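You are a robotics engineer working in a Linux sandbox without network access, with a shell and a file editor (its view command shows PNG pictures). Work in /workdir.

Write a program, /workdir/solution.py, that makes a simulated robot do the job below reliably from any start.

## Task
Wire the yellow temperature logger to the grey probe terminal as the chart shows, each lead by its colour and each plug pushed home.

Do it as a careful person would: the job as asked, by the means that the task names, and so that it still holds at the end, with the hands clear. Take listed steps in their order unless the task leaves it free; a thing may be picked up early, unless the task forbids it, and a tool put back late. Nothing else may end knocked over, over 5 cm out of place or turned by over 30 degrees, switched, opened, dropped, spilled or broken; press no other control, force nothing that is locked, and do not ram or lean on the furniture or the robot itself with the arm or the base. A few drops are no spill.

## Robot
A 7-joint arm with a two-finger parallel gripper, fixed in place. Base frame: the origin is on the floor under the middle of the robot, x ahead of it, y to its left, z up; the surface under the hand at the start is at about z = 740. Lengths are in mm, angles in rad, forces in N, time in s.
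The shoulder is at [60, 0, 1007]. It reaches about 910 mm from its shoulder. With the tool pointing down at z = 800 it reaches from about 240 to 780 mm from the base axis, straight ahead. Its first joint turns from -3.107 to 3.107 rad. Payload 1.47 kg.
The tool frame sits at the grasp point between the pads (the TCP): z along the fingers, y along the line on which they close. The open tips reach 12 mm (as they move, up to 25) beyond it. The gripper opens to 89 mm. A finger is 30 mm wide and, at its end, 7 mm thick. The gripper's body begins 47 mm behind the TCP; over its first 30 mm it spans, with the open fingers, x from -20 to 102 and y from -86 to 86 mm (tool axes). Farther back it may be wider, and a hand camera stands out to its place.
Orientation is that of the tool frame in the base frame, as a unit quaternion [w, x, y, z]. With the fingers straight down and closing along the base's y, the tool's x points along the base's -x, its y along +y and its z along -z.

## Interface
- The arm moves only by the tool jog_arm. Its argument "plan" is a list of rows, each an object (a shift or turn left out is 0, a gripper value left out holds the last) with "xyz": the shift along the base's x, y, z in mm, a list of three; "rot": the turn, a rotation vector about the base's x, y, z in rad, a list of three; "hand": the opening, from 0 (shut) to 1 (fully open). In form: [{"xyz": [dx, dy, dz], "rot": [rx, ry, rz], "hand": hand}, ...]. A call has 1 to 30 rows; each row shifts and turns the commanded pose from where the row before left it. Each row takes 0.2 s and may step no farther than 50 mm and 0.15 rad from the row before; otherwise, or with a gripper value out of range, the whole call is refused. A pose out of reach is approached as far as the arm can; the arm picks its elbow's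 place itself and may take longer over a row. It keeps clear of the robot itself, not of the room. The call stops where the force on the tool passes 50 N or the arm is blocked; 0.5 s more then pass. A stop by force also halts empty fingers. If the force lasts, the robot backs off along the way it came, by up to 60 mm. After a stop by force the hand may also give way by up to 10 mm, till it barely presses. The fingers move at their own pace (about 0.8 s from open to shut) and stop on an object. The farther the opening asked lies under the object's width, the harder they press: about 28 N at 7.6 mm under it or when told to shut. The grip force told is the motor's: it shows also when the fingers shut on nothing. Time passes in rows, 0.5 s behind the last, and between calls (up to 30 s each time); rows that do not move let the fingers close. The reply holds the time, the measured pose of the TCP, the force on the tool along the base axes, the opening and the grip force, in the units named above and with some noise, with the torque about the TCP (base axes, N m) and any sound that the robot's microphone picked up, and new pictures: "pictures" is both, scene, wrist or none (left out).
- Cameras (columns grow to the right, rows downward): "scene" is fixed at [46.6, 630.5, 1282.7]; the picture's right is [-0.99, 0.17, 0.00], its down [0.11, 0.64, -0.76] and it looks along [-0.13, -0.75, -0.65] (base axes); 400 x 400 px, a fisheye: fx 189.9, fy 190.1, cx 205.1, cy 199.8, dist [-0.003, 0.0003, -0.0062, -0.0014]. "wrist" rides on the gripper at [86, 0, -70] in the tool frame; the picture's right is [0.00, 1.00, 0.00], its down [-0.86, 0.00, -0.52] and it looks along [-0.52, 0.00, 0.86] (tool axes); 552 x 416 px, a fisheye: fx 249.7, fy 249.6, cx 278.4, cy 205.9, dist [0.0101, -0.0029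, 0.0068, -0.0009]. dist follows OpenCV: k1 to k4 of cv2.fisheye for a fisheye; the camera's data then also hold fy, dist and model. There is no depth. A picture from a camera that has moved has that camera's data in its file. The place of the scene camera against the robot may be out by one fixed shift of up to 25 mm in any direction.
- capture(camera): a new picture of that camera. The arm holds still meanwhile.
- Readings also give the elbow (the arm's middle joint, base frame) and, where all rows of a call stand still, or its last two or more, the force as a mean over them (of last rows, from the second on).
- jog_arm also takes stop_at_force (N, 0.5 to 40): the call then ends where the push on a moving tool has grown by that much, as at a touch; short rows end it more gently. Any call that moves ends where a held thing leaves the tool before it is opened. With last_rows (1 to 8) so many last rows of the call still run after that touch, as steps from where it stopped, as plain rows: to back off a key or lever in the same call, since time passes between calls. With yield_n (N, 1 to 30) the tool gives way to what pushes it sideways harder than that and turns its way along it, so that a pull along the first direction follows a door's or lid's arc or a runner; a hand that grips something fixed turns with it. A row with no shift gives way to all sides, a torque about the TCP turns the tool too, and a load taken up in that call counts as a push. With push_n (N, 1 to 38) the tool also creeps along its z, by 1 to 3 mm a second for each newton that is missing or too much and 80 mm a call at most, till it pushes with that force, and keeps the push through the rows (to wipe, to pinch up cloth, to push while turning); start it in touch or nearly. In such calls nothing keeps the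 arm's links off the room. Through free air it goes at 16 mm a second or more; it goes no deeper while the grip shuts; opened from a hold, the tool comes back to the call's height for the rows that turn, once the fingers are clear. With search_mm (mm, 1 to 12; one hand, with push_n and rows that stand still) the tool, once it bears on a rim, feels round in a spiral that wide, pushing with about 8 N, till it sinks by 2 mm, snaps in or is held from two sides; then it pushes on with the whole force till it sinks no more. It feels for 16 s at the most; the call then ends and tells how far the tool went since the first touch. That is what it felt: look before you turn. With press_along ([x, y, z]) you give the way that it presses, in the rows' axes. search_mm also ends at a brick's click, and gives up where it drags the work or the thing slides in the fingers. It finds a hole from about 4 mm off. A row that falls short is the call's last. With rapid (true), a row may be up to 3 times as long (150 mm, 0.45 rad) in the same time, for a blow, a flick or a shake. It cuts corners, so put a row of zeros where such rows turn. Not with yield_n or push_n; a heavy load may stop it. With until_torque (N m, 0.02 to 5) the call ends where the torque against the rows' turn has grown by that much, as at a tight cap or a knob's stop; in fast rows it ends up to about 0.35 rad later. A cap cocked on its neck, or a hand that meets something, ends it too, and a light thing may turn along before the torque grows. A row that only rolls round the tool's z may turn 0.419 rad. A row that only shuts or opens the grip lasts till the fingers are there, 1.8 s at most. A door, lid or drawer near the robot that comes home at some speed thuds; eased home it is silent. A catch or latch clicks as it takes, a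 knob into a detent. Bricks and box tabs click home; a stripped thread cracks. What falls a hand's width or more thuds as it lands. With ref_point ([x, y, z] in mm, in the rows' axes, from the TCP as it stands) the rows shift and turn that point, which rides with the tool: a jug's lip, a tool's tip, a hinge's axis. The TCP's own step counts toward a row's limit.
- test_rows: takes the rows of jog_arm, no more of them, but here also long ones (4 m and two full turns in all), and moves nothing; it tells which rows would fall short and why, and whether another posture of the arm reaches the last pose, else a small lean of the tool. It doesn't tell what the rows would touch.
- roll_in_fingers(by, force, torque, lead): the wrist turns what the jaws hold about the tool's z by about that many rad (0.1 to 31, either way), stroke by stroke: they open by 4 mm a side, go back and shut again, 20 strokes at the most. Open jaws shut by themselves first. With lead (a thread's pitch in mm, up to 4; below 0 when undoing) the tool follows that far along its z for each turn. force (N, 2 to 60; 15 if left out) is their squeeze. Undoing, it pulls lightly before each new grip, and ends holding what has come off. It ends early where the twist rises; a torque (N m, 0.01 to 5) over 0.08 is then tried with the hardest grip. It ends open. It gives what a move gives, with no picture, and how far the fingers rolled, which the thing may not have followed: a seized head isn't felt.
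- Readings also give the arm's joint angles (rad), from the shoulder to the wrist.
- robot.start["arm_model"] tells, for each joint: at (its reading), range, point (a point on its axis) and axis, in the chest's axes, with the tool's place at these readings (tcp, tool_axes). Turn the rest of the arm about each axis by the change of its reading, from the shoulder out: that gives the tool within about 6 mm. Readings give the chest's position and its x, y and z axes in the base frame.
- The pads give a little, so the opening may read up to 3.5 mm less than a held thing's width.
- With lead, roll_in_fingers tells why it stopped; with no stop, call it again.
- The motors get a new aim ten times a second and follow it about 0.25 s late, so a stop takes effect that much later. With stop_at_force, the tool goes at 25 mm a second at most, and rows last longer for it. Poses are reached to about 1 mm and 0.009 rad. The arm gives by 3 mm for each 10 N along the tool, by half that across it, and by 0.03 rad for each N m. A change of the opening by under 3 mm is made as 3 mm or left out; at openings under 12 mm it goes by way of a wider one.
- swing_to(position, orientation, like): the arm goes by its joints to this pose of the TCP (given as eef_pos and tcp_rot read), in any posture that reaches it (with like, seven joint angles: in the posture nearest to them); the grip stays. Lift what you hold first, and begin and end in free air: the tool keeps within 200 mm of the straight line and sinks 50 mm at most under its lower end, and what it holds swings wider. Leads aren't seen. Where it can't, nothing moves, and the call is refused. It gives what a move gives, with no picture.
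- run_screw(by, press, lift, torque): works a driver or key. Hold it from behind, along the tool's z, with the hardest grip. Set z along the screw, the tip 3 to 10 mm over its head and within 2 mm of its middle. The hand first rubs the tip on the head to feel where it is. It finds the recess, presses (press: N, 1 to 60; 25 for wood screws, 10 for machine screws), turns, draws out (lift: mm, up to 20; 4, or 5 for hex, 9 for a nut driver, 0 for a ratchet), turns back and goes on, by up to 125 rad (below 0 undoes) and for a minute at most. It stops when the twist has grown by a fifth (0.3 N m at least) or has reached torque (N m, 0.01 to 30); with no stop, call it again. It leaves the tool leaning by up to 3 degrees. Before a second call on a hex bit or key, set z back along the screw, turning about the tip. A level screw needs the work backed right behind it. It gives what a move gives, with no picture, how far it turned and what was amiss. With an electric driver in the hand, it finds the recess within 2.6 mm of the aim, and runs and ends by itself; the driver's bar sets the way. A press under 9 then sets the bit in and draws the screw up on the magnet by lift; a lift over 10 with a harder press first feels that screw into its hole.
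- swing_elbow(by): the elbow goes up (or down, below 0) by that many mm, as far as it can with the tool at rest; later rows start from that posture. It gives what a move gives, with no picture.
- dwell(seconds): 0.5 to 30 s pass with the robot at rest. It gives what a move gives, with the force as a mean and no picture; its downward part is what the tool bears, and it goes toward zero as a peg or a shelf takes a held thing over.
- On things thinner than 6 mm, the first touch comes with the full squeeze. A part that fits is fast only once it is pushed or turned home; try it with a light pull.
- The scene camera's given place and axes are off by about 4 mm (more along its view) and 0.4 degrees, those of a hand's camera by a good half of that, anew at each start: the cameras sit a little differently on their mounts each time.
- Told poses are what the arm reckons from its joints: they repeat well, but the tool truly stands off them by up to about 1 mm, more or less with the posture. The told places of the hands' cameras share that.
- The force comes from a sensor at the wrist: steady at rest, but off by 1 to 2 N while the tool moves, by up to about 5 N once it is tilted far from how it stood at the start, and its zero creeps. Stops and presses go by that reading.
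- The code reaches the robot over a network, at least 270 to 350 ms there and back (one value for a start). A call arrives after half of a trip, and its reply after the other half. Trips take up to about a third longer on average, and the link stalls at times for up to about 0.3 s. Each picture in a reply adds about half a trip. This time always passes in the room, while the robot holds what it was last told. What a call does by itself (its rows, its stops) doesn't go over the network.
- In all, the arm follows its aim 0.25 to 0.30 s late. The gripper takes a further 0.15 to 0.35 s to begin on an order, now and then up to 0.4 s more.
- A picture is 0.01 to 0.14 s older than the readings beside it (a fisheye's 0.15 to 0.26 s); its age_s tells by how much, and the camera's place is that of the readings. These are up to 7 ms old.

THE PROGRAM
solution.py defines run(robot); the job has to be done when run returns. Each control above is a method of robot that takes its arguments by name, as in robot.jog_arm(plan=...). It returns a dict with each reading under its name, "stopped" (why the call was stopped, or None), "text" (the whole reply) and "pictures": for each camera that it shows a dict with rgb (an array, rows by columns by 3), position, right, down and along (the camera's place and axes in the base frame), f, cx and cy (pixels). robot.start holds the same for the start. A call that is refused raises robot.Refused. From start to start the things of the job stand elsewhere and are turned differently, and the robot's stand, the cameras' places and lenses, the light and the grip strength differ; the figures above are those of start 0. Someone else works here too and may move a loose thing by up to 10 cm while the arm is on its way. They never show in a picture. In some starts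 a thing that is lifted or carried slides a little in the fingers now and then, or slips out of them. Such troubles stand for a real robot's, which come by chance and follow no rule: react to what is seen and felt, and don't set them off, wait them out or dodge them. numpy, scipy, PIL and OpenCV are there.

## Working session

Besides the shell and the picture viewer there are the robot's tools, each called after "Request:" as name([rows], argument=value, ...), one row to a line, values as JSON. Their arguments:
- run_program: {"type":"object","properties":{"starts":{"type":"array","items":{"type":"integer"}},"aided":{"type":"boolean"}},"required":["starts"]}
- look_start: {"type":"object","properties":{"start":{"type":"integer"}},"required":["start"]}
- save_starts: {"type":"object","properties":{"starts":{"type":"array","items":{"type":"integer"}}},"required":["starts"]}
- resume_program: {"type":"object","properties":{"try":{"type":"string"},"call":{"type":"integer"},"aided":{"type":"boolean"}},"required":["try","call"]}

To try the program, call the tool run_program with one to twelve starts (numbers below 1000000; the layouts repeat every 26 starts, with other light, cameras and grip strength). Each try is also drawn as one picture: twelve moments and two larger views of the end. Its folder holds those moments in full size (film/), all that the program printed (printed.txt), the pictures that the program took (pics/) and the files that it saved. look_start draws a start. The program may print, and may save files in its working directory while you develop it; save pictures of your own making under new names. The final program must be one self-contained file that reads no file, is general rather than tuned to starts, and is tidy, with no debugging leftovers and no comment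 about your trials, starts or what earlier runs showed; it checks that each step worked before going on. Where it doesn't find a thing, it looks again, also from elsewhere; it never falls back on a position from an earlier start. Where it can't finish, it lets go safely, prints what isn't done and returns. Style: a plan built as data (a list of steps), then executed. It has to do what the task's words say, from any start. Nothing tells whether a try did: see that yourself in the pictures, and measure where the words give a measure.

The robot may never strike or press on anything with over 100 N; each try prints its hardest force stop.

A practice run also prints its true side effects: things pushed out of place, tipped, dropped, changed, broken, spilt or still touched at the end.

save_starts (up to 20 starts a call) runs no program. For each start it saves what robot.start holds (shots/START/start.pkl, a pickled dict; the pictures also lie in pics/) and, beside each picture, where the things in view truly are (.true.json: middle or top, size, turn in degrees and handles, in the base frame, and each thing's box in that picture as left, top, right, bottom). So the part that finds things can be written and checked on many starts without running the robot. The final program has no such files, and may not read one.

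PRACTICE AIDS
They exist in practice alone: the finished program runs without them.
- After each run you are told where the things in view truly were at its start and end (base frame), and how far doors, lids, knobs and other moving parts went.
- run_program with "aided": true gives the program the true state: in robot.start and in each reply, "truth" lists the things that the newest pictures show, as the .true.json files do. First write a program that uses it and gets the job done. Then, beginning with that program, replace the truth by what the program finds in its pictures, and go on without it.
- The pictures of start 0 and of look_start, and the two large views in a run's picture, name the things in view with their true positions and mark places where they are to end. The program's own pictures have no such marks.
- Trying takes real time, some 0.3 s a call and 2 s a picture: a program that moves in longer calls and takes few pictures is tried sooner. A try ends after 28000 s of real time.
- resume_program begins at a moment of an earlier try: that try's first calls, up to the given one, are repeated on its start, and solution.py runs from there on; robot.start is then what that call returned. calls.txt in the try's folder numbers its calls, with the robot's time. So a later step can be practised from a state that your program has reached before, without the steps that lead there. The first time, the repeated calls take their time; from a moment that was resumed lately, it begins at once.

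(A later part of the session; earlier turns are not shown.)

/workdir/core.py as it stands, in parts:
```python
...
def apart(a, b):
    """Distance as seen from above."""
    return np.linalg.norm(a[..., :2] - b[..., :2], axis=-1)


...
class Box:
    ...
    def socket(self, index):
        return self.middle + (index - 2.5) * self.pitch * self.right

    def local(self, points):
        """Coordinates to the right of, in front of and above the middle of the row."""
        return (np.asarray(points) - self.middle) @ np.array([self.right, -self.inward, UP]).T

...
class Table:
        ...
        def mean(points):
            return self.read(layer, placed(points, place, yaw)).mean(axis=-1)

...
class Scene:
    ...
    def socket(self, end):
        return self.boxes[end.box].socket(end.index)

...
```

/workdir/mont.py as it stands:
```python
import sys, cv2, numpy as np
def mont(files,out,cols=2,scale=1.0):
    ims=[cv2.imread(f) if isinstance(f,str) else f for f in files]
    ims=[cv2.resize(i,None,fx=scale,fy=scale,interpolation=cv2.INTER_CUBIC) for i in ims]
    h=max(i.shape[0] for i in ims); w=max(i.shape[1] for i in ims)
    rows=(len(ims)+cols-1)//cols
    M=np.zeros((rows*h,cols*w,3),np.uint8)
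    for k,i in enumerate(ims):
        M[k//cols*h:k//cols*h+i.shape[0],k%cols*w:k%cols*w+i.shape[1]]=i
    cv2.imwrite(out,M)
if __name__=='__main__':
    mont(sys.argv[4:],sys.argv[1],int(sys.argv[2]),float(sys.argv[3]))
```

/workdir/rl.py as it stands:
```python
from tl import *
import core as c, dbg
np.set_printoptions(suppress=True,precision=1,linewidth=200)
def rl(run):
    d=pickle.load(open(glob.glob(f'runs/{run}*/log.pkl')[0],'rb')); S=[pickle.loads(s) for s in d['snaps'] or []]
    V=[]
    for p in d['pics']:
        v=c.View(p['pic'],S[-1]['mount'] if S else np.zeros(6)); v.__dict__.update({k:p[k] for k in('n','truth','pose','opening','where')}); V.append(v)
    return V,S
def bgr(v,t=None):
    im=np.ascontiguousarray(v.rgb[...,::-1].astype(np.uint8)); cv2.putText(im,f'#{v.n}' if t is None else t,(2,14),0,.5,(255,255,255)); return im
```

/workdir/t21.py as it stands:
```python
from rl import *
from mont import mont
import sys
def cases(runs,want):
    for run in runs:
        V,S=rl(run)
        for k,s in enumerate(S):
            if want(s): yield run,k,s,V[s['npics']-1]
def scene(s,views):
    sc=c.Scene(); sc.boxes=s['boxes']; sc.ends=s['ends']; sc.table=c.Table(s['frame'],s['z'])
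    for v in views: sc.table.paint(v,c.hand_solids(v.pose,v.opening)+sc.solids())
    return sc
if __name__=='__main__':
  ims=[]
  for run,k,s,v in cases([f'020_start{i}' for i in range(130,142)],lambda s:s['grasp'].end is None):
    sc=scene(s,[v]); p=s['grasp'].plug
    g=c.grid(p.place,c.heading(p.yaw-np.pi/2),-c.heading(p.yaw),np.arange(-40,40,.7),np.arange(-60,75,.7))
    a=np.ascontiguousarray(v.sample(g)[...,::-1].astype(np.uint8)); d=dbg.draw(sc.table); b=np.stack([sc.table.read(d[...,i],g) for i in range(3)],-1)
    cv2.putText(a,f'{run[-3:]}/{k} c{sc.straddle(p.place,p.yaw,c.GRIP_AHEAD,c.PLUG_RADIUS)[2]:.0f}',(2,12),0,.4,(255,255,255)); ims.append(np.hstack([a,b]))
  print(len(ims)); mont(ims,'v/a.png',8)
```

Request:
run_program(starts=[143,145,148,150], aided=true)

```text
start 143: the program ran to its end; ended at 414 s after 183 calls; force stops 0; side effects: none; picture: runs/023_start143/film.png
truly, at the start (base frame, mm): blue lead middle [207.0, 441.0, 751.0]; blue plug middle [283.0, 535.0, 756.0], turned -71.0 degrees; blue plug middle [345.0, 509.0, 756.0], turned -44.0 degrees; white lead middle [334.0, 242.0, 751.0]; white plug middle [420.0, 354.0, 756.0], turned -50.0 degrees; white plug middle [432.0, 332.0, 756.0], turned -39.0 degrees; green lead middle [74.0, 408.0, 752.0]; green plug middle [119.0, 542.0, 755.0], turned -31.0 degrees; green plug middle [161.0, 513.0, 756.0], turned -34.0 degrees; red lead middle [442.0, 127.0, 751.0]; red plug middle [442.0, 260.0, 756.0], turned -33.0 degrees; red plug middle [573.0, 226.0, 756.0], turned -37.0 degrees; orange lead middle [91.0, 491.0, 751.0]; orange plug middle [159.0, 614.0, 756.0], turned -40.0 degrees; orange plug middle [199.0, 580.0, 756.0], turned -40.0 degrees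; black lead middle [165.0, 315.0, 751.0]
truly, at the end (base frame, mm): blue lead middle [169.0, 324.0, 751.0]; blue plug middle [232.0, 458.0, 755.0], turned -33.0 degrees; blue plug middle [300.0, 382.0, 756.0], turned -47.0 degrees; white lead middle [259.0, 190.0, 747.0]; white plug middle [351.0, 289.0, 755.0], turned -53.0 degrees; green lead middle [265.0, 380.0, 760.0]; green plug middle [214.0, 488.0, 762.0], turned -133.0 degrees; green plug middle [235.0, 508.0, 755.0], turned 159.0 degrees; red lead middle [442.0, 127.0, 751.0]; red plug middle [442.0, 260.0, 756.0], turned -33.0 degrees; red plug middle [573.0, 226.0, 756.0], turned -37.0 degrees; orange lead middle [368.0, 396.0, 782.0]; orange plug middle [563.0, 355.0, 792.0], turned -41.0 degrees; black lead middle [174.0, 307.0, 751.0]; black plug middle [233.0, 434.0, 755.0], turned -34.0 degrees; black plug middle [309.0, 368.0, 756.0], turned -46.0 degrees
truly, parts that move: burger press lever turns from 0 (shut) to 80 (open) degrees: 80 at the start, 80 to 80 on the way, 80 at the end
94, in best_grasp
    for grasp in scene.grasps(colour) if patience < lowest else ():
                 ~~~~~~~~~~~~^^^^^^^^
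  File "/workdir/core.py", line 945, in grasps
    return grasps + [grasp for plug in awkward + in_the_way for grasp in self.drags(plug, colour)]
                                                                         ~~~~~~~~~~^^^^^^^^^^^^^^
  File "/workdir/core.py", line 968, in drags
    for i in [0] * (plug.score > 1) + [*range(6, min(len(plug.cord) - 3, 30), 2)]:
             ~~~~^~~~~~~~~~~~~~~~~~
TypeError: can't multiply sequence by non-int of type 'numpy.bool'

HOME 2 of 2 sim 413 real 504 calls 183 maps 6

start 145: the program ran to its end; ended at 1462 s after 601 calls; force stops 0; side effects: none; picture: runs/023_start145/film.png
truly, at the start (base frame, mm): blue lead middle [266.0, 454.0, 736.0]; blue plug middle [396.0, 507.0, 739.0], turned -81.0 degrees; blue plug middle [406.0, 456.0, 739.0], turned -79.0 degrees; white lead middle [359.0, 149.0, 733.0]; white plug middle [364.0, 284.0, 739.0], turned -48.0 degrees; white plug middle [485.0, 244.0, 739.0], turned -34.0 degrees; green lead middle [221.0, 619.0, 735.0]; green plug middle [260.0, 766.0, 739.0], turned -16.0 degrees; green plug middle [286.0, 723.0, 739.0], turned -22.0 degrees; red lead middle [529.0, 115.0, 735.0]; red plug middle [629.0, 209.0, 739.0], turned -44.0 degrees; red plug middle [648.0, 182.0, 739.0], turned -57.0 degrees; orange lead middle [235.0, 444.0, 736.0]; orange plug middle [277.0, 578.0, 739.0], turned -32.0 degrees; orange plug middle [319.0, 554.0, 740.0], turned -25.0 degrees; black lead middle [331.0, 255.0, 735.0]
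truly, at the end (base frame, mm): blue lead middle [333.0, 450.0, 752.0]; blue plug middle [279.0, 641.0, 776.0], turned -43.0 degrees; blue plug middle [524.0, 405.0, 776.0], turned -44.0 degrees; white lead middle [333.0, 427.0, 754.0]; white plug middle [308.0, 613.0, 776.0], turned -44.0 degrees; white plug middle [495.0, 433.0, 776.0], turned -44.0 degrees; green lead middle [395.0, 403.0, 766.0]; green plug middle [581.0, 350.0, 776.0], turned -44.0 degrees; green plug middle [336.0, 586.0, 776.0], turned -44.0 degrees; red lead middle [428.0, 381.0, 763.0]; red plug middle [609.0, 322.0, 776.0], turned -45.0 degrees; red plug middle [365.0, 558.0, 776.0], turned -44.0 degrees; orange lead middle [443.0, 341.0, 768.0]; orange plug middle [638.0, 295.0, 776.0], turned -44.0 degrees; orange plug middle [393.0, 529.0, 776.0], turned -43.0 degrees; black lead middle [401.0, 345.0, 750.0]
truly, parts that move: burger press lever turns from 0 (shut) to 80 (open) degrees: 80 at the start, 80 to 80 on the way, 80 at the end
All six leads are wired as the chart shows.
HOME 12 of 12 sim 1462 real 1625 calls 601 maps 22

start 148: the program ran to its end; ended at 1425 s after 601 calls; force stops 0; side effects: none; picture: runs/023_start148/film.png
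truly, at the start (base frame, mm): blue lead middle [341.0, 320.0, 736.0]; blue plug middle [370.0, 450.0, 741.0], turned -18.0 degrees; blue plug middle [416.0, 442.0, 741.0], turned -23.0 degrees; white lead middle [460.0, 111.0, 740.0]; white plug middle [482.0, 262.0, 742.0], turned -6.0 degrees; white plug middle [461.0, 219.0, 741.0], turned 17.0 degrees; green lead middle [129.0, 599.0, 736.0]; green plug middle [238.0, 702.0, 741.0], turned -46.0 degrees; green plug middle [248.0, 641.0, 741.0], turned -49.0 degrees; red lead middle [428.0, 129.0, 738.0]; red plug middle [554.0, 190.0, 741.0], turned -77.0 degrees; red plug middle [566.0, 139.0, 741.0], turned -77.0 degrees; orange lead middle [244.0, 452.0, 736.0]; orange plug middle [330.0, 554.0, 741.0], turned -46.0 degrees; orange plug middle [362.0, 533.0, 741.0], turned -51.0 degrees; black lead middle [348.0, 198.0, 738.0]
truly, at the end (base frame, mm): blue lead middle [348.0, 451.0, 752.0]; blue plug middle [319.0, 645.0, 777.0], turned -51.0 degrees; blue plug middle [531.0, 381.0, 777.0], turned -52.0 degrees; white lead middle [363.0, 470.0, 762.0]; white plug middle [343.0, 615.0, 777.0], turned -51.0 degrees; white plug middle [507.0, 412.0, 777.0], turned -51.0 degrees; green lead middle [415.0, 403.0, 769.0]; green plug middle [581.0, 320.0, 777.0], turned -51.0 degrees; green plug middle [368.0, 584.0, 777.0], turned -51.0 degrees; red lead middle [430.0, 372.0, 757.0]; red plug middle [605.0, 289.0, 777.0], turned -52.0 degrees; red plug middle [393.0, 553.0, 777.0], turned -50.0 degrees; orange lead middle [447.0, 335.0, 764.0]; orange plug middle [630.0, 258.0, 777.0], turned -51.0 degrees; orange plug middle [417.0, 522.0, 777.0], turned -51.0 degrees; black lead middle [411.0, 332.0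, 752.0]
plug in end 3 of 12: the fingers came down on a cord
plug in end 5 of 12: the fingers came down on a cord
plug in end 6 of 12: the fingers came down on something
All six leads are wired as the chart shows.
HOME 12 of 12 sim 1425 real 1743 calls 601 maps 22

start 150: the program ran to its end; ended at 1542 s after 654 calls; force stops 0; side effects: none; picture: runs/023_start150/film.png
truly, at the start (base frame, mm): blue lead middle [268.0, 359.0, 745.0]; blue plug middle [362.0, 475.0, 746.0], turned -41.0 degrees; blue plug middle [377.0, 423.0, 747.0], turned -39.0 degrees; white lead middle [356.0, 193.0, 742.0]; white plug middle [441.0, 291.0, 747.0], turned -64.0 degrees; white plug middle [472.0, 271.0, 747.0], turned -27.0 degrees; green lead middle [106.0, 606.0, 742.0]; green plug middle [177.0, 718.0, 747.0], turned -44.0 degrees; green plug middle [235.0, 669.0, 747.0], turned -38.0 degrees; red lead middle [521.0, 53.0, 742.0]; red plug middle [531.0, 175.0, 746.0], turned -47.0 degrees; orange lead middle [257.0, 439.0, 743.0]; orange plug middle [309.0, 572.0, 747.0], turned -29.0 degrees; orange plug middle [342.0, 544.0, 747.0], turned -29.0 degrees; black lead middle [315.0, 389.0, 743.0]; black plug middle [431.0, 469.0, 746.0], turned -64.0 degrees
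truly, at the end (base frame, mm): blue lead middle [336.0, 470.0, 759.0]; blue plug middle [299.0, 666.0, 782.0], turned -49.0 degrees; blue plug middle [521.0, 409.0, 782.0], turned -50.0 degrees; white lead middle [342.0, 482.0, 759.0]; white plug middle [495.0, 439.0, 782.0], turned -50.0 degrees; white plug middle [325.0, 636.0, 782.0], turned -48.0 degrees; green lead middle [393.0, 426.0, 767.0]; green plug middle [572.0, 350.0, 782.0], turned -50.0 degrees; green plug middle [351.0, 607.0, 782.0], turned -49.0 degrees; red lead middle [422.0, 389.0, 770.0]; red plug middle [598.0, 320.0, 782.0], turned -50.0 degrees; red plug middle [376.0, 577.0, 782.0], turned -49.0 degrees; orange lead middle [275.0, 481.0, 752.0]; orange plug middle [402.0, 547.0, 782.0], turned -49.0 degrees; orange plug middle [350.0, 577.0, 747.0], turned -50.0 degrees; black lead middle [209.0, 392.0, 744.0]
plug in end 9 of 12: the fingers came down on a cord
plug in end 9 of 12: the fingers came down on a cord
plug in end 10 of 12: the fingers came down on a cord
plug in end 10 of 12: the fingers came down on a cord
plug in end 10 of 12: the fingers came down on a cord
plug in end 10 of 12: the fingers closed to 0.0 mm, not on a lead
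plug in end 10 of 12: the fingers came down on a cord
plug in end 10 of 12: the fingers came down on a cord
plug in end 10 of 12: the fingers came down on a cord
ABORTED
HOME 9 of 9 sim 1542 real 1830 calls 654 maps 26
```

```bash
cd /workdir && python3 sm.py 023 | cut -c1-150; cat mm.py; python3 mm.py 023_start150 "$(seq -s, 0 19)" -250 480
```

```text
== 023_start143
0 #37 t72 L6 white 317,131 y0.03 p0.0 c100 s1.31 tug [319 220]
1 #58 t121 L5 blue 133,62 y-0.05 p0.38 c138 s1.32 tug [123 231]
2 #80 t173 L5 blue 68,92 y-0.04 p0.2 c171 s1.32 tug [ 25 214]
3 #101 t219 L5 white 288,165 y-0.19 p0.0 c87 s1.32 tug [278 214]
4 #122 t264 L5 orange -23,90 y0.03 p0.2 c0 s1.31 L4 snap@1
5 #148 t326 L5 orange -79,85 y-0.13 p0.2 c0 s1.31 T5 snap@18
== 023_start145
0 #35 t70 L5 black 192,131 y-0.09 p0.0 c97 s1.28 tug [150 232]
1 #58 t126 L6 orange -46,112 y0.22 p0.0 c165 s1.32 tug [-109  269]
2 #82 t184 L6 orange -6,79 y0.21 p0.38 c154 s1.32 tug [-48 181 ]
3 #103 t236 L5 blue 95,105 y-0.41 p0.2 c14 s1.31 T1 snap@18
4 #129 t303 L5 black 162,248 y0.26 p0.0 c298 s1.28 tug [198 307]
5 #150 t352 L5 blue 54,39 y0.31 p0.38 c2 s1.31 L0 snap@18
6 #180 t421 L7 black 241,136 y-0.03 p0.0 c0 s1.29 T2 snap@18
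7 #208 t487 L6 white 224,224 y0.53 p0.0 c153 s1.32 tug [273 231]
8 #229 t535 L5 black 121,181 y0.91 p0.0 c88 s1.16 tug [167 198]
9 #250 t584 L5 black 154,193 y0.95 p0.0 c0 s1.30 L5 FORK snap@30
10 #289 t673 L7 red 452,91 y0.01 p0.2 c0 s1.32 T4 snap@1
11 #315 t734 L5 red 485,89 y-0.32 p0.0 c0 s1.31 L3 snap@18
12 #346 t820 L7 white 243,236 y0.74 p0.0 c166 s1.31 tug [330 256]
13 #371 t874 L7 white 339,175 y0.64 p0.0 c241 s1.31 T0 snap@18
14 #397 t944 L5 white 204,250 y1.40 p0.0 c84 s1.32 L1 snap@18
15 #424 t1015 L5 orange -53,146 y0.92 p0.0 c82 s1.31 tug [-13 176]
16 #445 t1064 L5 orange -22,170 y1.02 p0.0 c0 s1.31 L4 snap@1
17 #471 t1126 L5 orange -39,216 y0.24 p0.0 c0 s1.32 T5 snap@18
18 #498 t1203 L5 green -155,41 y0.26 p0.0 c197 s1.30 tug [-160 150]
19 #519 t1251 L5 green -106,91 y0.39 p0.2 c230 s1.26 tug [-94 220]
20 #540 t1303 L5 green -117,104 y0.26 p0.2 c0 s1.31 L2 FORK snap@30
21 #575 t1384 L5 green -163,81 y0.31 p0.0 c0 s1.29 T3 snap@18
== 023_start148
0 #35 t68 L5 orange -18,80 y0.10 p0.2 c114 s1.31 tug [ -4 209]
1 #56 t116 L5 orange 27,130 y0.37 p0.0 c97 s1.30 tug [ 34 239]
2 #77 t164 L5 blue 92,102 y0.58 p0.2 c0 s1.32 L0 snap@18
3 #103 t231 L5 blue 118,70 y-0.34 p0.38 c0 s1.32 T1 FORK snap@22
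4 #139 t314 L6 black 222,153 y0.15 p0.0 c0 s1.30 L5 !the fingers came down on a cord
5 #159 t355 L6 black 252,141 y-0.07 p0.0 c0 s1.30 T2 snap@18
6 #186 t417 L5 black 197,146 y0.27 p0.0 c114 s1.21 tug [215 213]
7 #207 t464 L5 black 184,167 y0.46 p0.0 c0 s1.29 L5 snap@18
8 #233 t526 L5 white 388,190 y1.12 p0.0 c229 s1.14 tug [457 201 ] !the fingers came down on a cord
9 #251 t564 L5 white 358,202 y0.58 p0.0 c268 s1.28 tug [382 288]
10 #272 t611 L5 white 337,211 y0.46 p0.0 c150 s1.18 tug [464 238]
11 #295 t666 L6 white 321,152 y1.21 p0.0 c199 s1.32 T0 FORK snap@30
12 #331 t750 L5 white 414,158 y3.09 p0.0 c274 s1.27 tug [366 81] !the fingers came down on something
13 #347 t784 L5 white 410,157 y3.10 p0.0 c264 s1.27 tug [387 70]
14 #368 t834 L5 white 397,220 y-3.06 p0.0 c0 s1.33 L1 FORK snap@30
15 #404 t929 L5 green -138,80 y0.04 p0.2 c0 s1.31 L2 snap@18
16 #430 t990 L5 green -187,51 y0.41 p0.2 c0 s1.31 T3 FORK snap@30
17 #466 t1086 L5 red 341,145 y-1.00 p0.0 c118 s1.27 tug [265 193]
18 #487 t1135 L5 red 348,167 y-0.85 p0.0 c60 s1.31 L3 FORK snap@22
19 #522 t1225 L5 red 268,168 y-1.54 p0.0 c0 s1.32 T4 snap@18
20 #548 t1286 L5 orange 33,225 y0.40 p0.0 c87 s1.32 L4 snap@18
21 #575 t1349 L5 orange -49,190 y0.97 p0.0 c0 s1.32 T5 snap@18
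== 023_start150
0 #35 t70 L5 orange -13,86 y0.35 p0.2 c117 s1.33 tug [ -6 195]
1 #56 t122 L5 orange 37,116 y0.25 p0.0 c143 s1.33 tug [ 30 265]
2 #78 t176 L5 black 178,82 y-0.33 p0.38 c160 s1.29 tug [217 226]
3 #100 t228 L5 blue 147,157 y0.19 p0.0 c120 s1.32 tug [167 265 ]
4 #121 t279 L5 black 239,212 y-0.47 p0.0 c143 s1.20 tug [190 262]
5 #142 t328 L5 black 133,109 y-0.15 p0.0 c118 s1.28 tug [146 198]
6 #163 t376 L5 blue 173,246 y-0.41 p0.0 c373 s1.33 T1 FORK snap@30
7 #199 t464 L5 blue 88,145 y0.82 p0.0 c4 s1.32 L0 snap@18
8 #225 t529 L5 white 277,155 y-0.26 p0.0 c0 s1.32 T0 FORK snap@30
9 #260 t611 L5 white 327,132 y-0.22 p0.0 c0 s1.32 L1 FORK snap@22
10 #295 t704 L5 black 176,173 y-0.13 p0.0 c88 s1.29 tug [154 218]
11 #316 t751 L5 red 425,163 y0.03 p0.0 c0 s1.31 T4 snap@18
12 #342 t813 L5 red 478,85 y-0.27 p0.0 c0 s1.30 L3 snap@18
13 #369 t890 L5 green -140,72 y0.20 p0.38 c0 s1.31 L2 FORK snap@30
14 #404 t971 L5 green -214,79 y0.33 p0.2 c0 s1.30 T3 FORK snap@30
15 #440 t1071 L5 orange 7,178 y-0.05 p0.0 c16 s1.32 L4 !the fingers came down on a cord
16 #460 t1112 L6 orange 7,178 y-0.06 p0.0 c3 s1.32 L4 !the fingers came down on a cord
17 #478 t1150 L5 orange -25,174 y0.36 p0.0 c197 s1.32 L4 FORK snap@30
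18 #513 t1233 L5 black 182,185 y-0.84 p0.0 c82 s1.29 tug [144 218]
19 #534 t1281 L5 orange 6,121 y0.28 p0.0 c370 s1.31 tug [-92 259] !the fingers came down on a cord
20 #552 t1319 L5 orange 6,120 y0.28 p0.0 c334 s1.30 tug [ 2 270] !the fingers came down on a cord
21 #570 t1359 L5 orange 5,120 y0.28 p0.0 c335 s1.30 tug [-41 262] !the fingers came down on a cord
22 #588 t1397 L5 orange 2,104 y0.02 p0.2 c505 s1.30 tug [-39 248] !the fingers closed to 0.0 mm, not on a lead
23 #611 t1444 L7 orange 39,179 y0.31 p0.0 c531 s1.32 tug [ 60 245] !the fingers came down on a cord
24 #629 t1483 L5 orange 16,145 y0.52 p0.0 c550 s1.30 tug [ 48 291] !the fingers came down on a cord
25 #647 t1522 L5 orange 4,82 y-0.02 p0.2 c556 s1.29 tug [-42 224] !the fingers came down on a cord
import sys,glob,cv2
from mont import mont
d=glob.glob(f'runs/{sys.argv[1]}*')[0]
idx=eval('['+sys.argv[2]+']'); x0,x1=(int(a)+420 for a in (sys.argv[3:5] or (-300,560)))
ims=[]
for i in idx:
    im=cv2.imread(f'{d}/map{i:02d}.png')[90:480,x0:x1].copy(); cv2.putText(im,str(i),(2,16),0,.6,(255,255,255),2); ims.append(im)
mont(ims,'v/a.png',max(1,1750//(x1-x0)))
```

View /workdir/v/a.png

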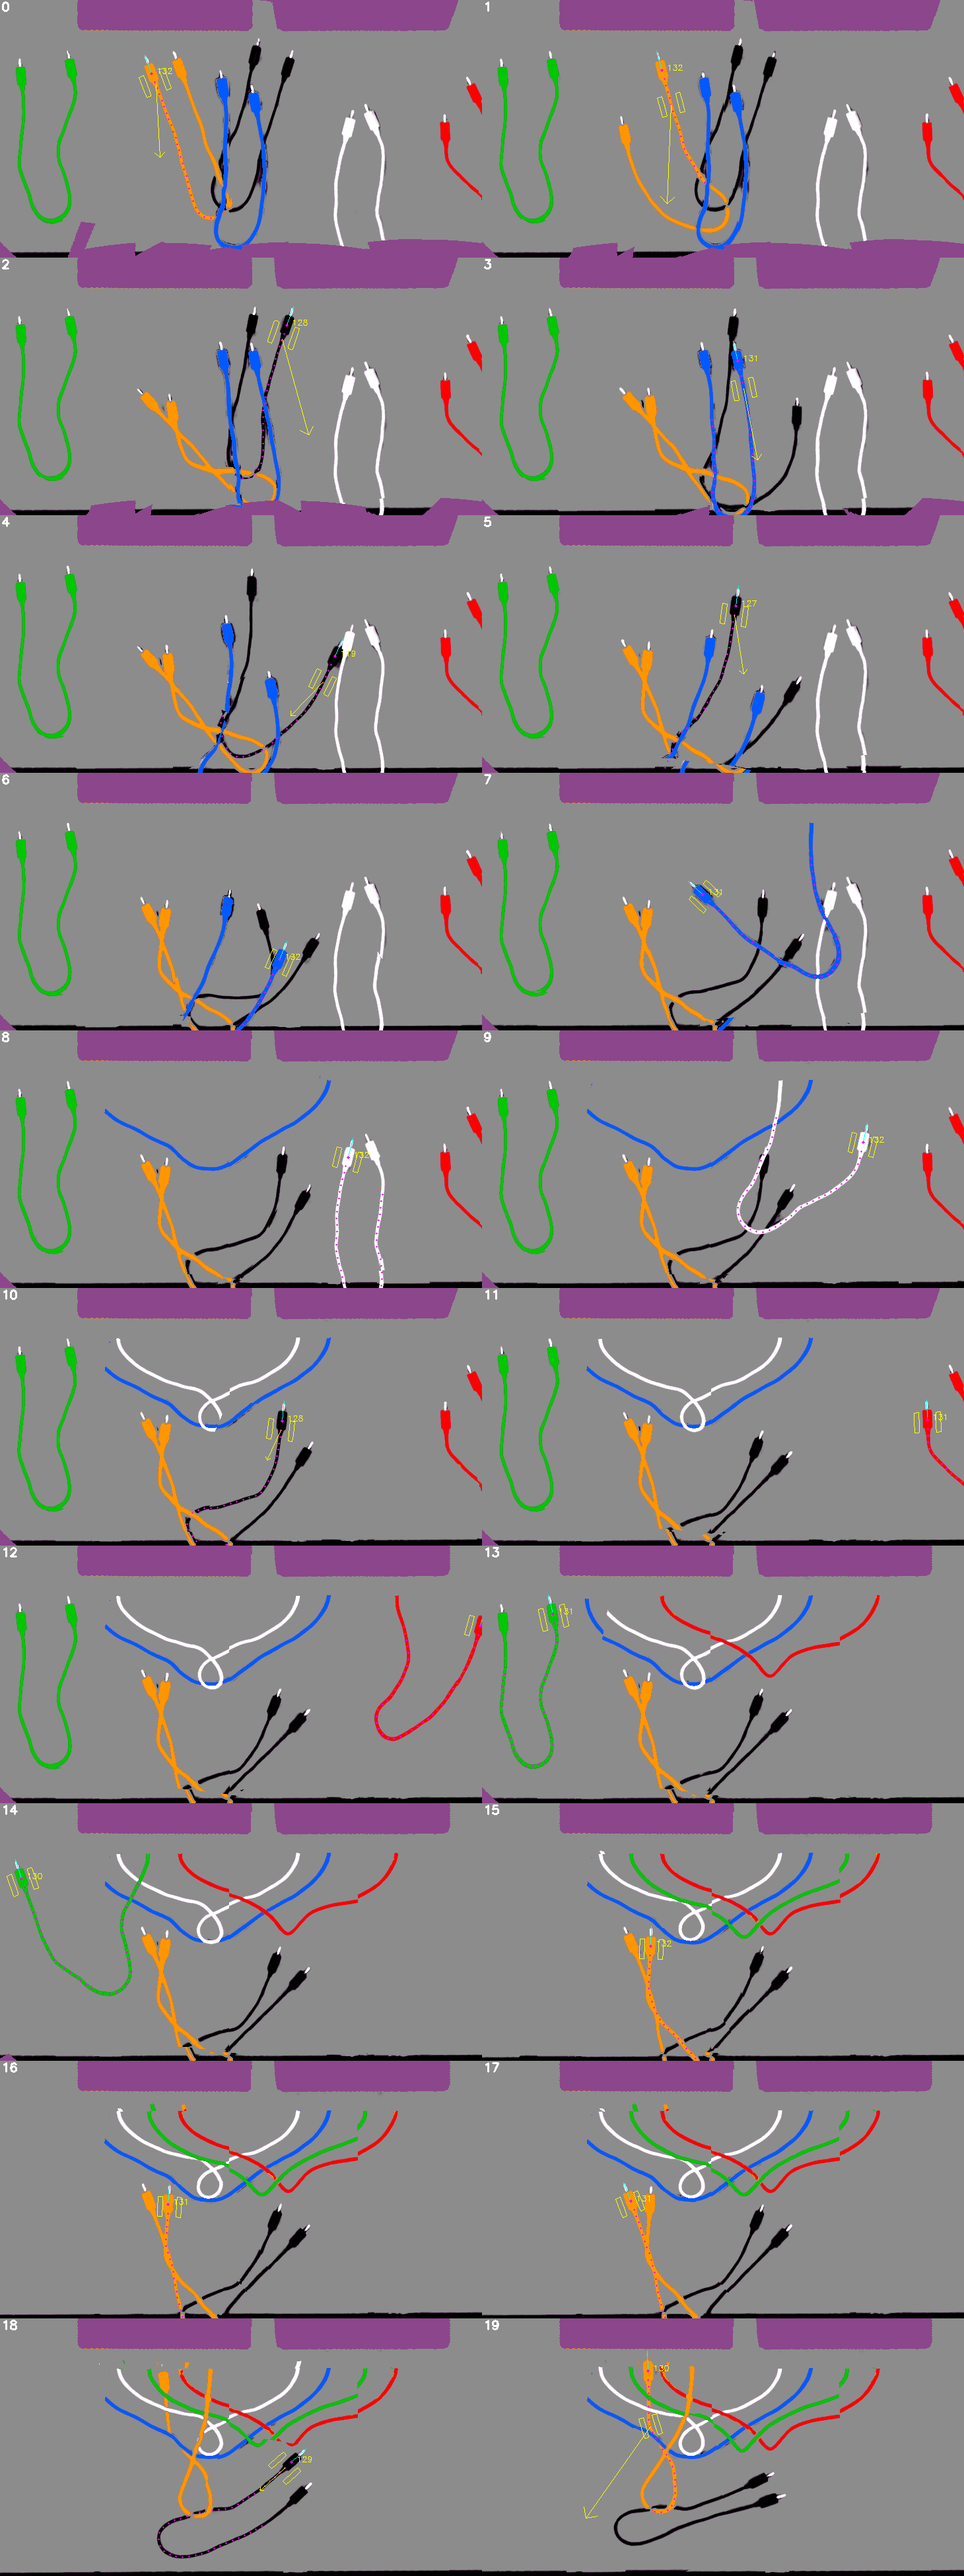

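```bash
cd /workdir && grep -A8 -E '^(pick|tug)' runs/023_start150/log.txt | sed -n '/at \[  *7\.[0-9] 17/,$p' | grep -E '^(pick|tug)|stop_at_force=2.5|!!' | cut -c1-175 | head -60; grep -B7 'came down' runs/023_start148/log.txt | cut -c1-175; python3 mv.py 023 150:15 150:19 150:22 150:23 150:24 150:25 148:4 148:8 148:12
```

```text
pick real=1259 [orange at [  7.3 178.2] yaw -0.05 pitch 0.0 open 21.5 clutter 0 score 1.32 cost 16 -> logger4]
   #444 t=1082 rows=11 stop_at_force=2.5 -> [  7.3 178.1 -12.4] w=21.1/0 el=9 F=[-0.6  0.1  0.3]  STOP stopped in row 8: the force on the tool chang 
   #445 t=1084 rows=8 stop_at_force=2.5 -> [  7.4 177.7 -12.5] w=21.1/0 el=9 F=[-0.6 -0.4  0.6]  STOP stopped in row 4: the force on the tool chang 
!! pick: the fingers came down on a cord
pick real=1292 [orange at [  7.  178.5] yaw -0.06 pitch 0.0 open 21.5 clutter 0 score 1.32 cost 3 -> logger4]
   #464 t=1124 rows=12 stop_at_force=2.5 -> [  7.6 178.6 -12.5] w=21.4/0 el=-11 F=[-0.6 -0.1  0.3]  STOP stopped in row 8: the force on the tool chang 
   #465 t=1125 rows=8 stop_at_force=2.5 -> [  7.6 178.4 -12.5] w=21.4/0 el=-11 F=[-0.6 -0.3  0.3]  STOP stopped in row 4: the force on the tool chang 
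!! pick: the fingers came down on a cord
pick real=1322 [orange at [-25.  174.3] yaw 0.36 pitch 0.0 open 21.5 clutter 0 score 1.32 cost 197 -> logger4]
   #482 t=1164 rows=12 stop_at_force=2.5 -> [-24.6 174.4 -16.8] w=21.1/0 el=-33 F=[-0.7  0.2 -0.4]   
tug real=1440 [black at [181.6 185. ] yaw -0.84 pitch 0.0 open 25.5 clutter 0 score 1.29 cost 82 -> tug [144.5 218.6]]
   #517 t=1246 rows=16 stop_at_force=2.5 -> [181.7 184.8 -18.6] w=25.1/0 el=36 F=[-1.3  0.1  0. ]  STOP stopped in row 13: the force on the tool chan 
   #521 t=1255 rows=7 stop_at_force=2.5 -> [144.2 218.  -15.2] w=14.5/27 el=27 F=[-0.7  0.6 -0.7]   
tug real=1483 [orange at [  6.  120.6] yaw 0.28 pitch 0.0 open 14.0 clutter 0 score 1.31 cost 370 -> tug [-92.2 259.4]]
   #538 t=1293 rows=17 stop_at_force=2.5 -> [  5.7 120.7 -14.4] w=13.9/1 el=-4 F=[-1.2  0.3  0.7]  STOP stopped in row 9: the force on the tool chang 
   #539 t=1294 rows=11 stop_at_force=2.5 -> [  5.5 120.7 -14.4] w=13.9/0 el=-4 F=[-1.2  0.1  0.6]  STOP stopped in row 4: the force on the tool chang 
!! tug: the fingers came down on a cord
tug real=1526 [orange at [  5.6 120.3] yaw 0.28 pitch 0.0 open 14.0 clutter 0 score 1.30 cost 334 -> tug [  2.6 270.3]]
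   #556 t=1330 rows=17 stop_at_force=2.5 -> [  4.7 120.  -14.6] w=13.9/0 el=-23 F=[-1.   0.4  0.8]  STOP stopped in row 10: the force on the tool chan 
   #557 t=1332 rows=11 stop_at_force=2.5 -> [  4.8 120.  -14.7] w=13.9/0 el=-23 F=[-1.2  0.1  1.2]  STOP stopped in row 4: the force on the tool chang 
!! tug: the fingers came down on a cord
tug real=1570 [orange at [  5.3 119.6] yaw 0.28 pitch 0.0 open 15.0 clutter 0 score 1.30 cost 335 -> tug [-41.2 262.2]]
   #574 t=1370 rows=16 stop_at_force=2.5 -> [  5.4 119.  -14.5] w=14.5/0 el=-25 F=[-1.2  0.7  0.4]  STOP stopped in row 9: the force on the tool chang 
   #575 t=1372 rows=11 stop_at_force=2.5 -> [  5.2 119.  -14.5] w=14.5/0 el=-25 F=[-1.3  0.5  0.8]  STOP stopped in row 4: the force on the tool chang 
!! tug: the fingers came down on a cord
tug real=1619 [orange at [  2.1 103.9] yaw 0.02 pitch 0.2 open 13.0 clutter 0 score 1.30 cost 505 -> tug [-39.3 248.1]]
   #592 t=1410 rows=16 stop_at_force=2.5 -> [  1.9 104.7 -13.5] w=12.9/0 el=3 F=[-1.2  0.5  1.3]  STOP stopped in row 12: the force on the tool chan 
!! tug: the fingers closed to 0.0 mm, not on a lead
tug real=1689 [orange at [ 39.1 178.6] yaw 0.31 pitch 0.0 open 13.0 clutter 0 score 1.32 cost 531 -> tug [ 60.7 245.2]]
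   #615 t=1456 rows=17 stop_at_force=2.5 -> [ 38.9 178.4 -14.6] w=12.5/0 el=10 F=[-1.2  0.1  0.7]  STOP stopped in row 9: the force on the tool chang 
   #616 t=1458 rows=11 stop_at_force=2.5 -> [ 38.9 178.4 -14.7] w=12.5/0 el=10 F=[-1.4  0.1  0.9]  STOP stopped in row 5: the force on the tool chang 
!! tug: the fingers came down on a cord
tug real=1738 [orange at [ 16.2 144.9] yaw 0.52 pitch 0.0 open 17.0 clutter 0 score 1.30 cost 550 -> tug [ 48.5 291.4]]
   #633 t=1495 rows=17 stop_at_force=2.5 -> [ 16.7 144.9 -11.2] w=17.2/0 el=-26 F=[-0.5  0.6  0.7]  STOP stopped in row 6: the force on the tool chang 
   #634 t=1496 rows=16 stop_at_force=2.5 -> [ 16.9 144.4 -11.2] w=16.8/0 el=-27 F=[-1.3  0.4  1. ]  STOP stopped in row 4: the force on the tool chang 
!! tug: the fingers came down on a cord
tug real=1787 [orange at [ 3.6 81.9] yaw -0.02 pitch 0.2 open 13.0 clutter 0 score 1.29 cost 556 -> tug [-42.9 224.5]]
   #651 t=1532 rows=17 stop_at_force=2.5 -> [ 3.4 81.2 -8.5] w=13.2/0 el=25 F=[-0.9  0.8  2. ]  STOP stopped in row 6: the force on the tool chang 
   #652 t=1535 rows=16 stop_at_force=2.5 -> [ 3.5 81.1 -9.3] w=13.2/0 el=25 F=[-0.8  0.9  2.3]  STOP stopped in row 8: the force on the tool chang 
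!! tug: the fingers came down on a cord
   truth white plug along -9.5 across 82.5 z -1.2 yaw -36.4 tilt 86 table 1.5
pick real=349 [black at [222.4 153.4] yaw 0.15 pitch 0.0 open 22.5 clutter 0 score 1.30 cost 0 -> logger5]
   #140 t=317 rows=4  -> [222.6 153.9  91.4] w=22.5/0 el=-35 F=[-0.2  0.3 -0.2]   
   #141 t=319 rows=4  -> [221.9 153.5  37.7] w=22.5/0 el=-59 F=[-0.1  0.2  0. ]   
   #142 t=322 rows=13 stop_at_force=4 -> [222.5 153.  -10. ] w=22.5/0 el=-79 F=[-0.3  0.1  0.1]   
   #143 t=324 rows=11 stop_at_force=2.5 -> [222.3 153.  -12. ] w=22.5/0 el=-79 F=[-0.6  0.2  0.4]  STOP stopped in row 6: the force on the tool chang 
   #144 t=326 rows=9 stop_at_force=2.5 -> [222.1 152.6 -12.2] w=22.5/0 el=-79 F=[-0.5  0.1  1.5]  STOP stopped in row 5: the force on the tool chang 
!! pick: the fingers came down on a cord
--
   #233 picture 59
tug real=595 [white at [388.4 190.5] yaw 1.12 pitch 0.0 open 19.0 clutter 0 score 1.14 cost 229 -> tug [457.6 201. ]]
   #234 t=529 rows=4  -> [388.7 190.2  91.8] w=18.9/0 el=-6 F=[-0.2  0.1 -0.2]   
   #235 t=530 rows=4  -> [388.3 191.4  36.2] w=18.9/0 el=-14 F=[-0.3  0.3  0. ]   
   #236 t=534 rows=13 stop_at_force=4 -> [389.2 190.4 -10.8] w=18.9/0 el=-21 F=[-0.2  0.2 -0.1]   
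   #237 t=536 rows=16 stop_at_force=2.5 -> [389.6 189.9 -14.2] w=18.9/0 el=-22 F=[-0.3 -0.1  0.6]  STOP stopped in row 9: the force on the tool chang 
   #238 t=538 rows=12 stop_at_force=2.5 -> [389.3 190.  -14.2] w=18.9/0 el=-22 F=[-0.9  0.1  1.4]  STOP stopped in row 4: the force on the tool chang 
!! tug: the fingers came down on a cord
--
   #329 picture 80
   #330 t=750 rows=swing  -> [399.1  89.   91.6] w=88.8/0 el=36 F=[-0.2 -0.4  0.2]   
   #331 picture 81
tug real=855 [white at [413.5 158.2] yaw 3.09 pitch 0.0 open 17.0 clutter 0 score 1.27 cost 274 -> tug [366.4  81.6]]
   #332 t=753 rows=5  -> [414.1 157.9  91.8] w=16.8/0 el=15 F=[-0.5  0.1  0.2]   
   #333 t=755 rows=4  -> [413.5 158.5  36.9] w=16.8/0 el=23 F=[-0.6  0.1  0.1]   
   #334 t=759 rows=14 stop_at_force=4 -> [413.4 157.7  -7.8] w=16.8/0 el=28 F=[-0.6 -0.2  0.1]  STOP stopped in row 14: the force on the tool chan 
!! tug: the fingers came down on something
```

View /workdir/v/a.png

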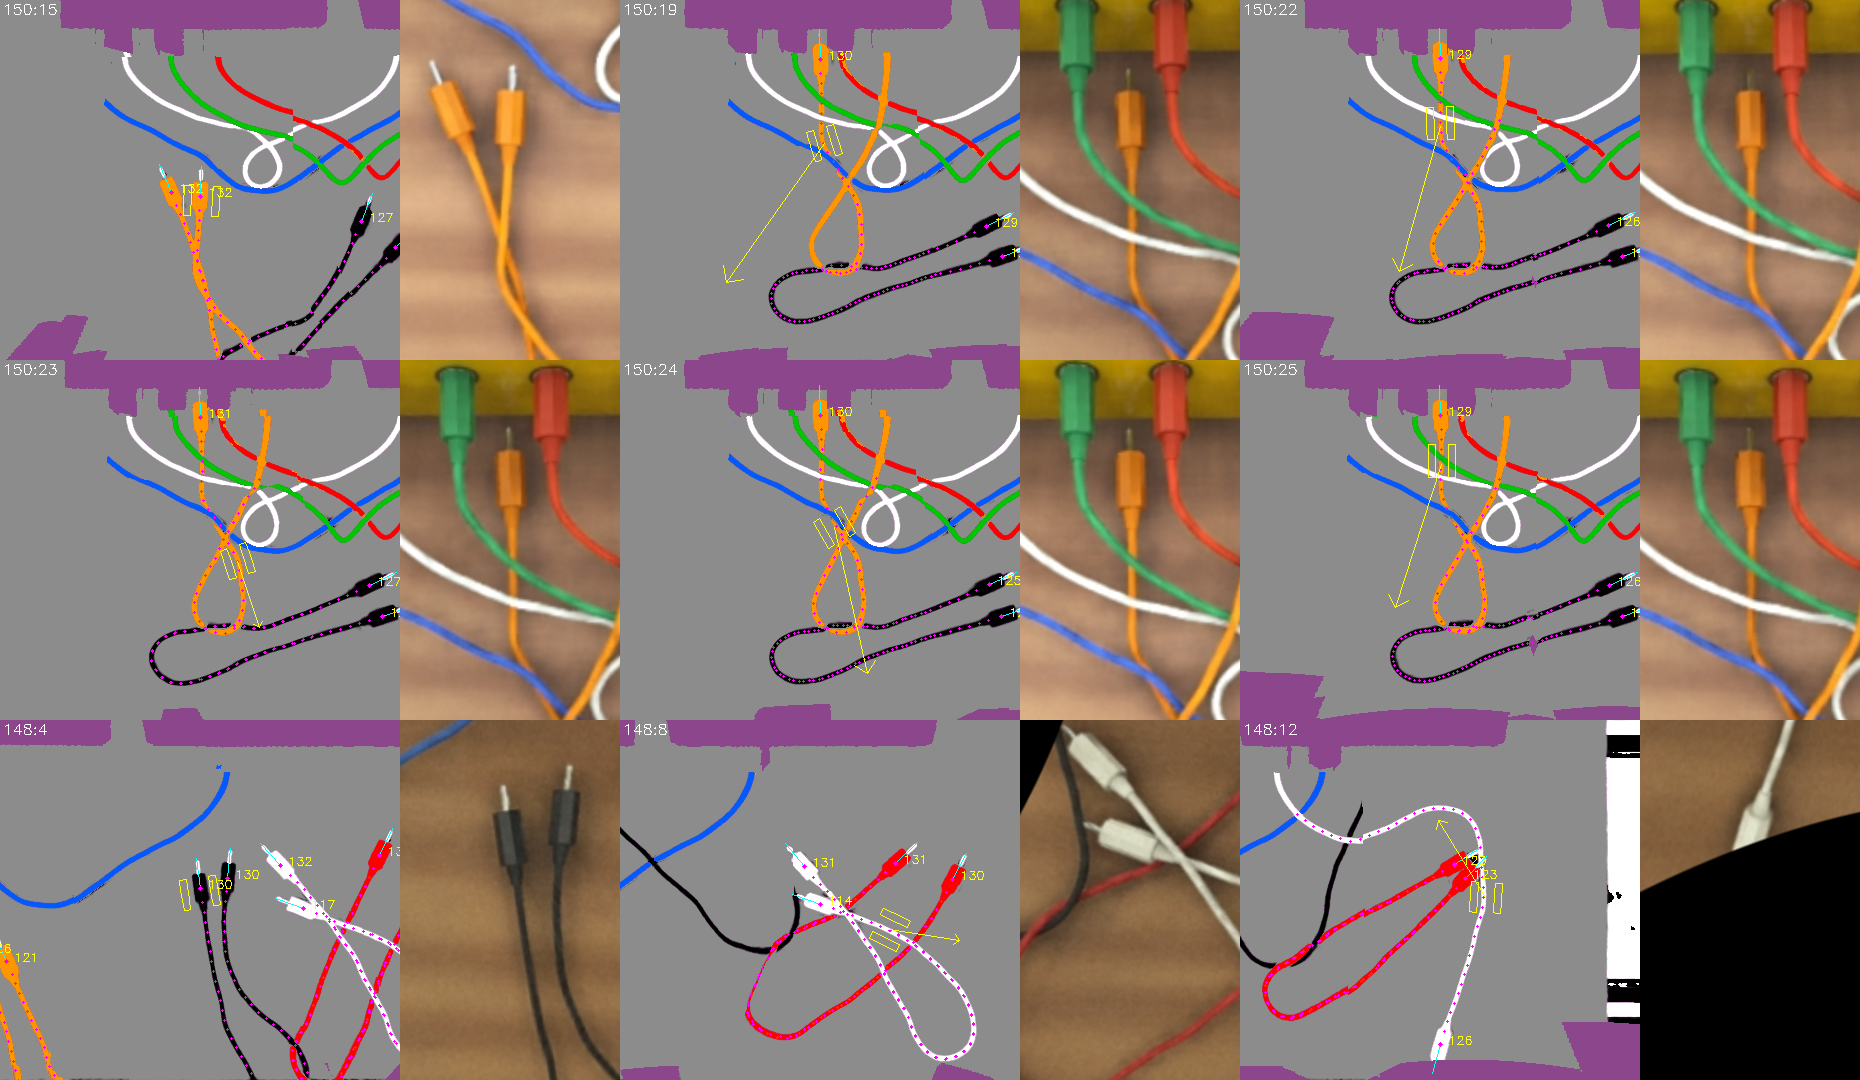

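```bash
cd /workdir && cat > t33.py <<'EOF'
from rl import *
import glob,sys,re
def truthat(V,lo,hi,col,z):
    out=[]
    for v in V[lo:hi]:
        if v.where!='choose_grasp': continue
        for t in v.truth or []:
            if t['name']==col+' plug' and t['centre'][2]<z+25 and all(np.linalg.norm(np.array(t['centre'])-o)>8 for o in out): out.append(np.array(t['centre']))
    return out
R=[]
for run in sys.argv[1:]:
  for d in sorted(glob.glob(f'runs/{run}*')):
    V,S=rl(d.split('/')[1])
    for k,s in enumerate(S[:-1]):
        g=s['grasp']; L=s['frame']
        if not g.end: continue
        a=truthat(V,S[k-1]['npics'] if k else 0,s['npics'],g.plug.colour,s['z']); b=truthat(V,s['npics'],S[k+1]['npics'],g.plug.colour,s['z'])
        if len(a)!=2 or len(b)!=1 or sum(e.plugged for e in S[k+1]['ends'])==sum(e.plugged for e in s['ends']): continue
        a.sort(key=lambda p:c.apart(p,g.plug.place)); so=s['boxes'][g.end.box].socket(g.end.index)
        p,t,t2,so=(L.local(x)[:2] for x in (a[0],a[1],b[0],so))
        R.append([int(d[-3:]),k,abs(so[0]-t[0]),np.linalg.norm(so-t),(p[0]-t[0])*np.sign(so[0]-t[0]),p[1]-t[1],t[1],(t2[0]-t[0])*np.sign(so[0]-t[0]),t2[1]-t[1]])
R=np.array(R); np.save('twins.npy',R); print(len(R))
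print('run k lateral dist plugside plugback twin_v | du dv')
print(R[np.argsort(R[:,-1])][:22].astype(int))
for lo,hi in((0,50),(50,100),(100,150),(150,200),(200,300),(300,600)):
    m=(R[:,2]>=lo)&(R[:,2]<hi); print(lo,hi,m.sum(),R[m,-1].mean().round(),np.percentile(R[m,-1],[0,20,50,80]).round() if m.any() else '',R[m,-2].mean().round())
print(R[R[:,3]>300].astype(int))
EOF
python3 t33.py 020 022 023
```

```text
127
run k lateral dist plugside plugback twin_v | du dv
[[ 150   17   52  179  -30   -3  173   -7 -119]
 [ 150   10  112  177   26    8  139  -39 -106]
 [ 133    6   50  164  -41  -34  157    5  -72]
 [ 152   12  147  228    4  -41  176   72  -65]
 [ 150   12  205  225  -13  -31   96   88  -51]
 [ 147   10   40  144  -43  -20  137  -25  -49]
 [ 145   12  124  197  107   24  155  -33  -43]
 [ 139   11   41  113 -119  -92  105   30  -42]
 [ 142   11  190  216   50    0  106  -14  -41]
 [ 130   13   66  206  -87  -32  194   24  -41]
 [ 142    5   68  177   76  -69  166  -47  -39]
 [ 138    7   27   89  -98   -1   85    4  -33]
 [ 138   10   45  190  -85   25  185    8  -32]
 [ 146    0  117  161   23  -44  111    1  -29]
 [ 137    9   87  153  -53   14  125  -17  -29]
 [ 132    2   16   75  -73   43   75   12  -27]
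 [ 131    2  123  160   44   -5  105   -8  -26]
 [ 132    6   57  183  -35  -48  176   37  -26]
 [ 143    5  201  256   38  -12  156   -4  -26]
 [ 153   15  198  253   44  -70  157  -10  -26]
 [ 144   15  137  195   57  -34  139  -24  -24]
 [ 145    3  184  192   43   41   55   -3  -24]]
0 50 11 -23.0 [-49. -33. -17. -13.] -9.0
50 100 31 -14.0 [-119.  -23.   -6.    1.] 1.0
100 150 44 -11.0 [-107.  -21.   -4.    1.] -1.0
150 200 28 -3.0 [-42. -13.  -2.   3.] 0.0
200 300 12 -9.0 [-52. -17.  -6.   2.] 8.0
300 600 1 -17.0 [-17. -17. -17. -17.] -6.0
[[ 141    0  315  318   51   -4   43   -6  -16]
 [ 141   14  178  310   36  -76  255   -6   -3]
 [ 148   11  183  328   69 -120  271   16   33]
 [ 148   18  285  330  -47   -4  165   30    2]]
```

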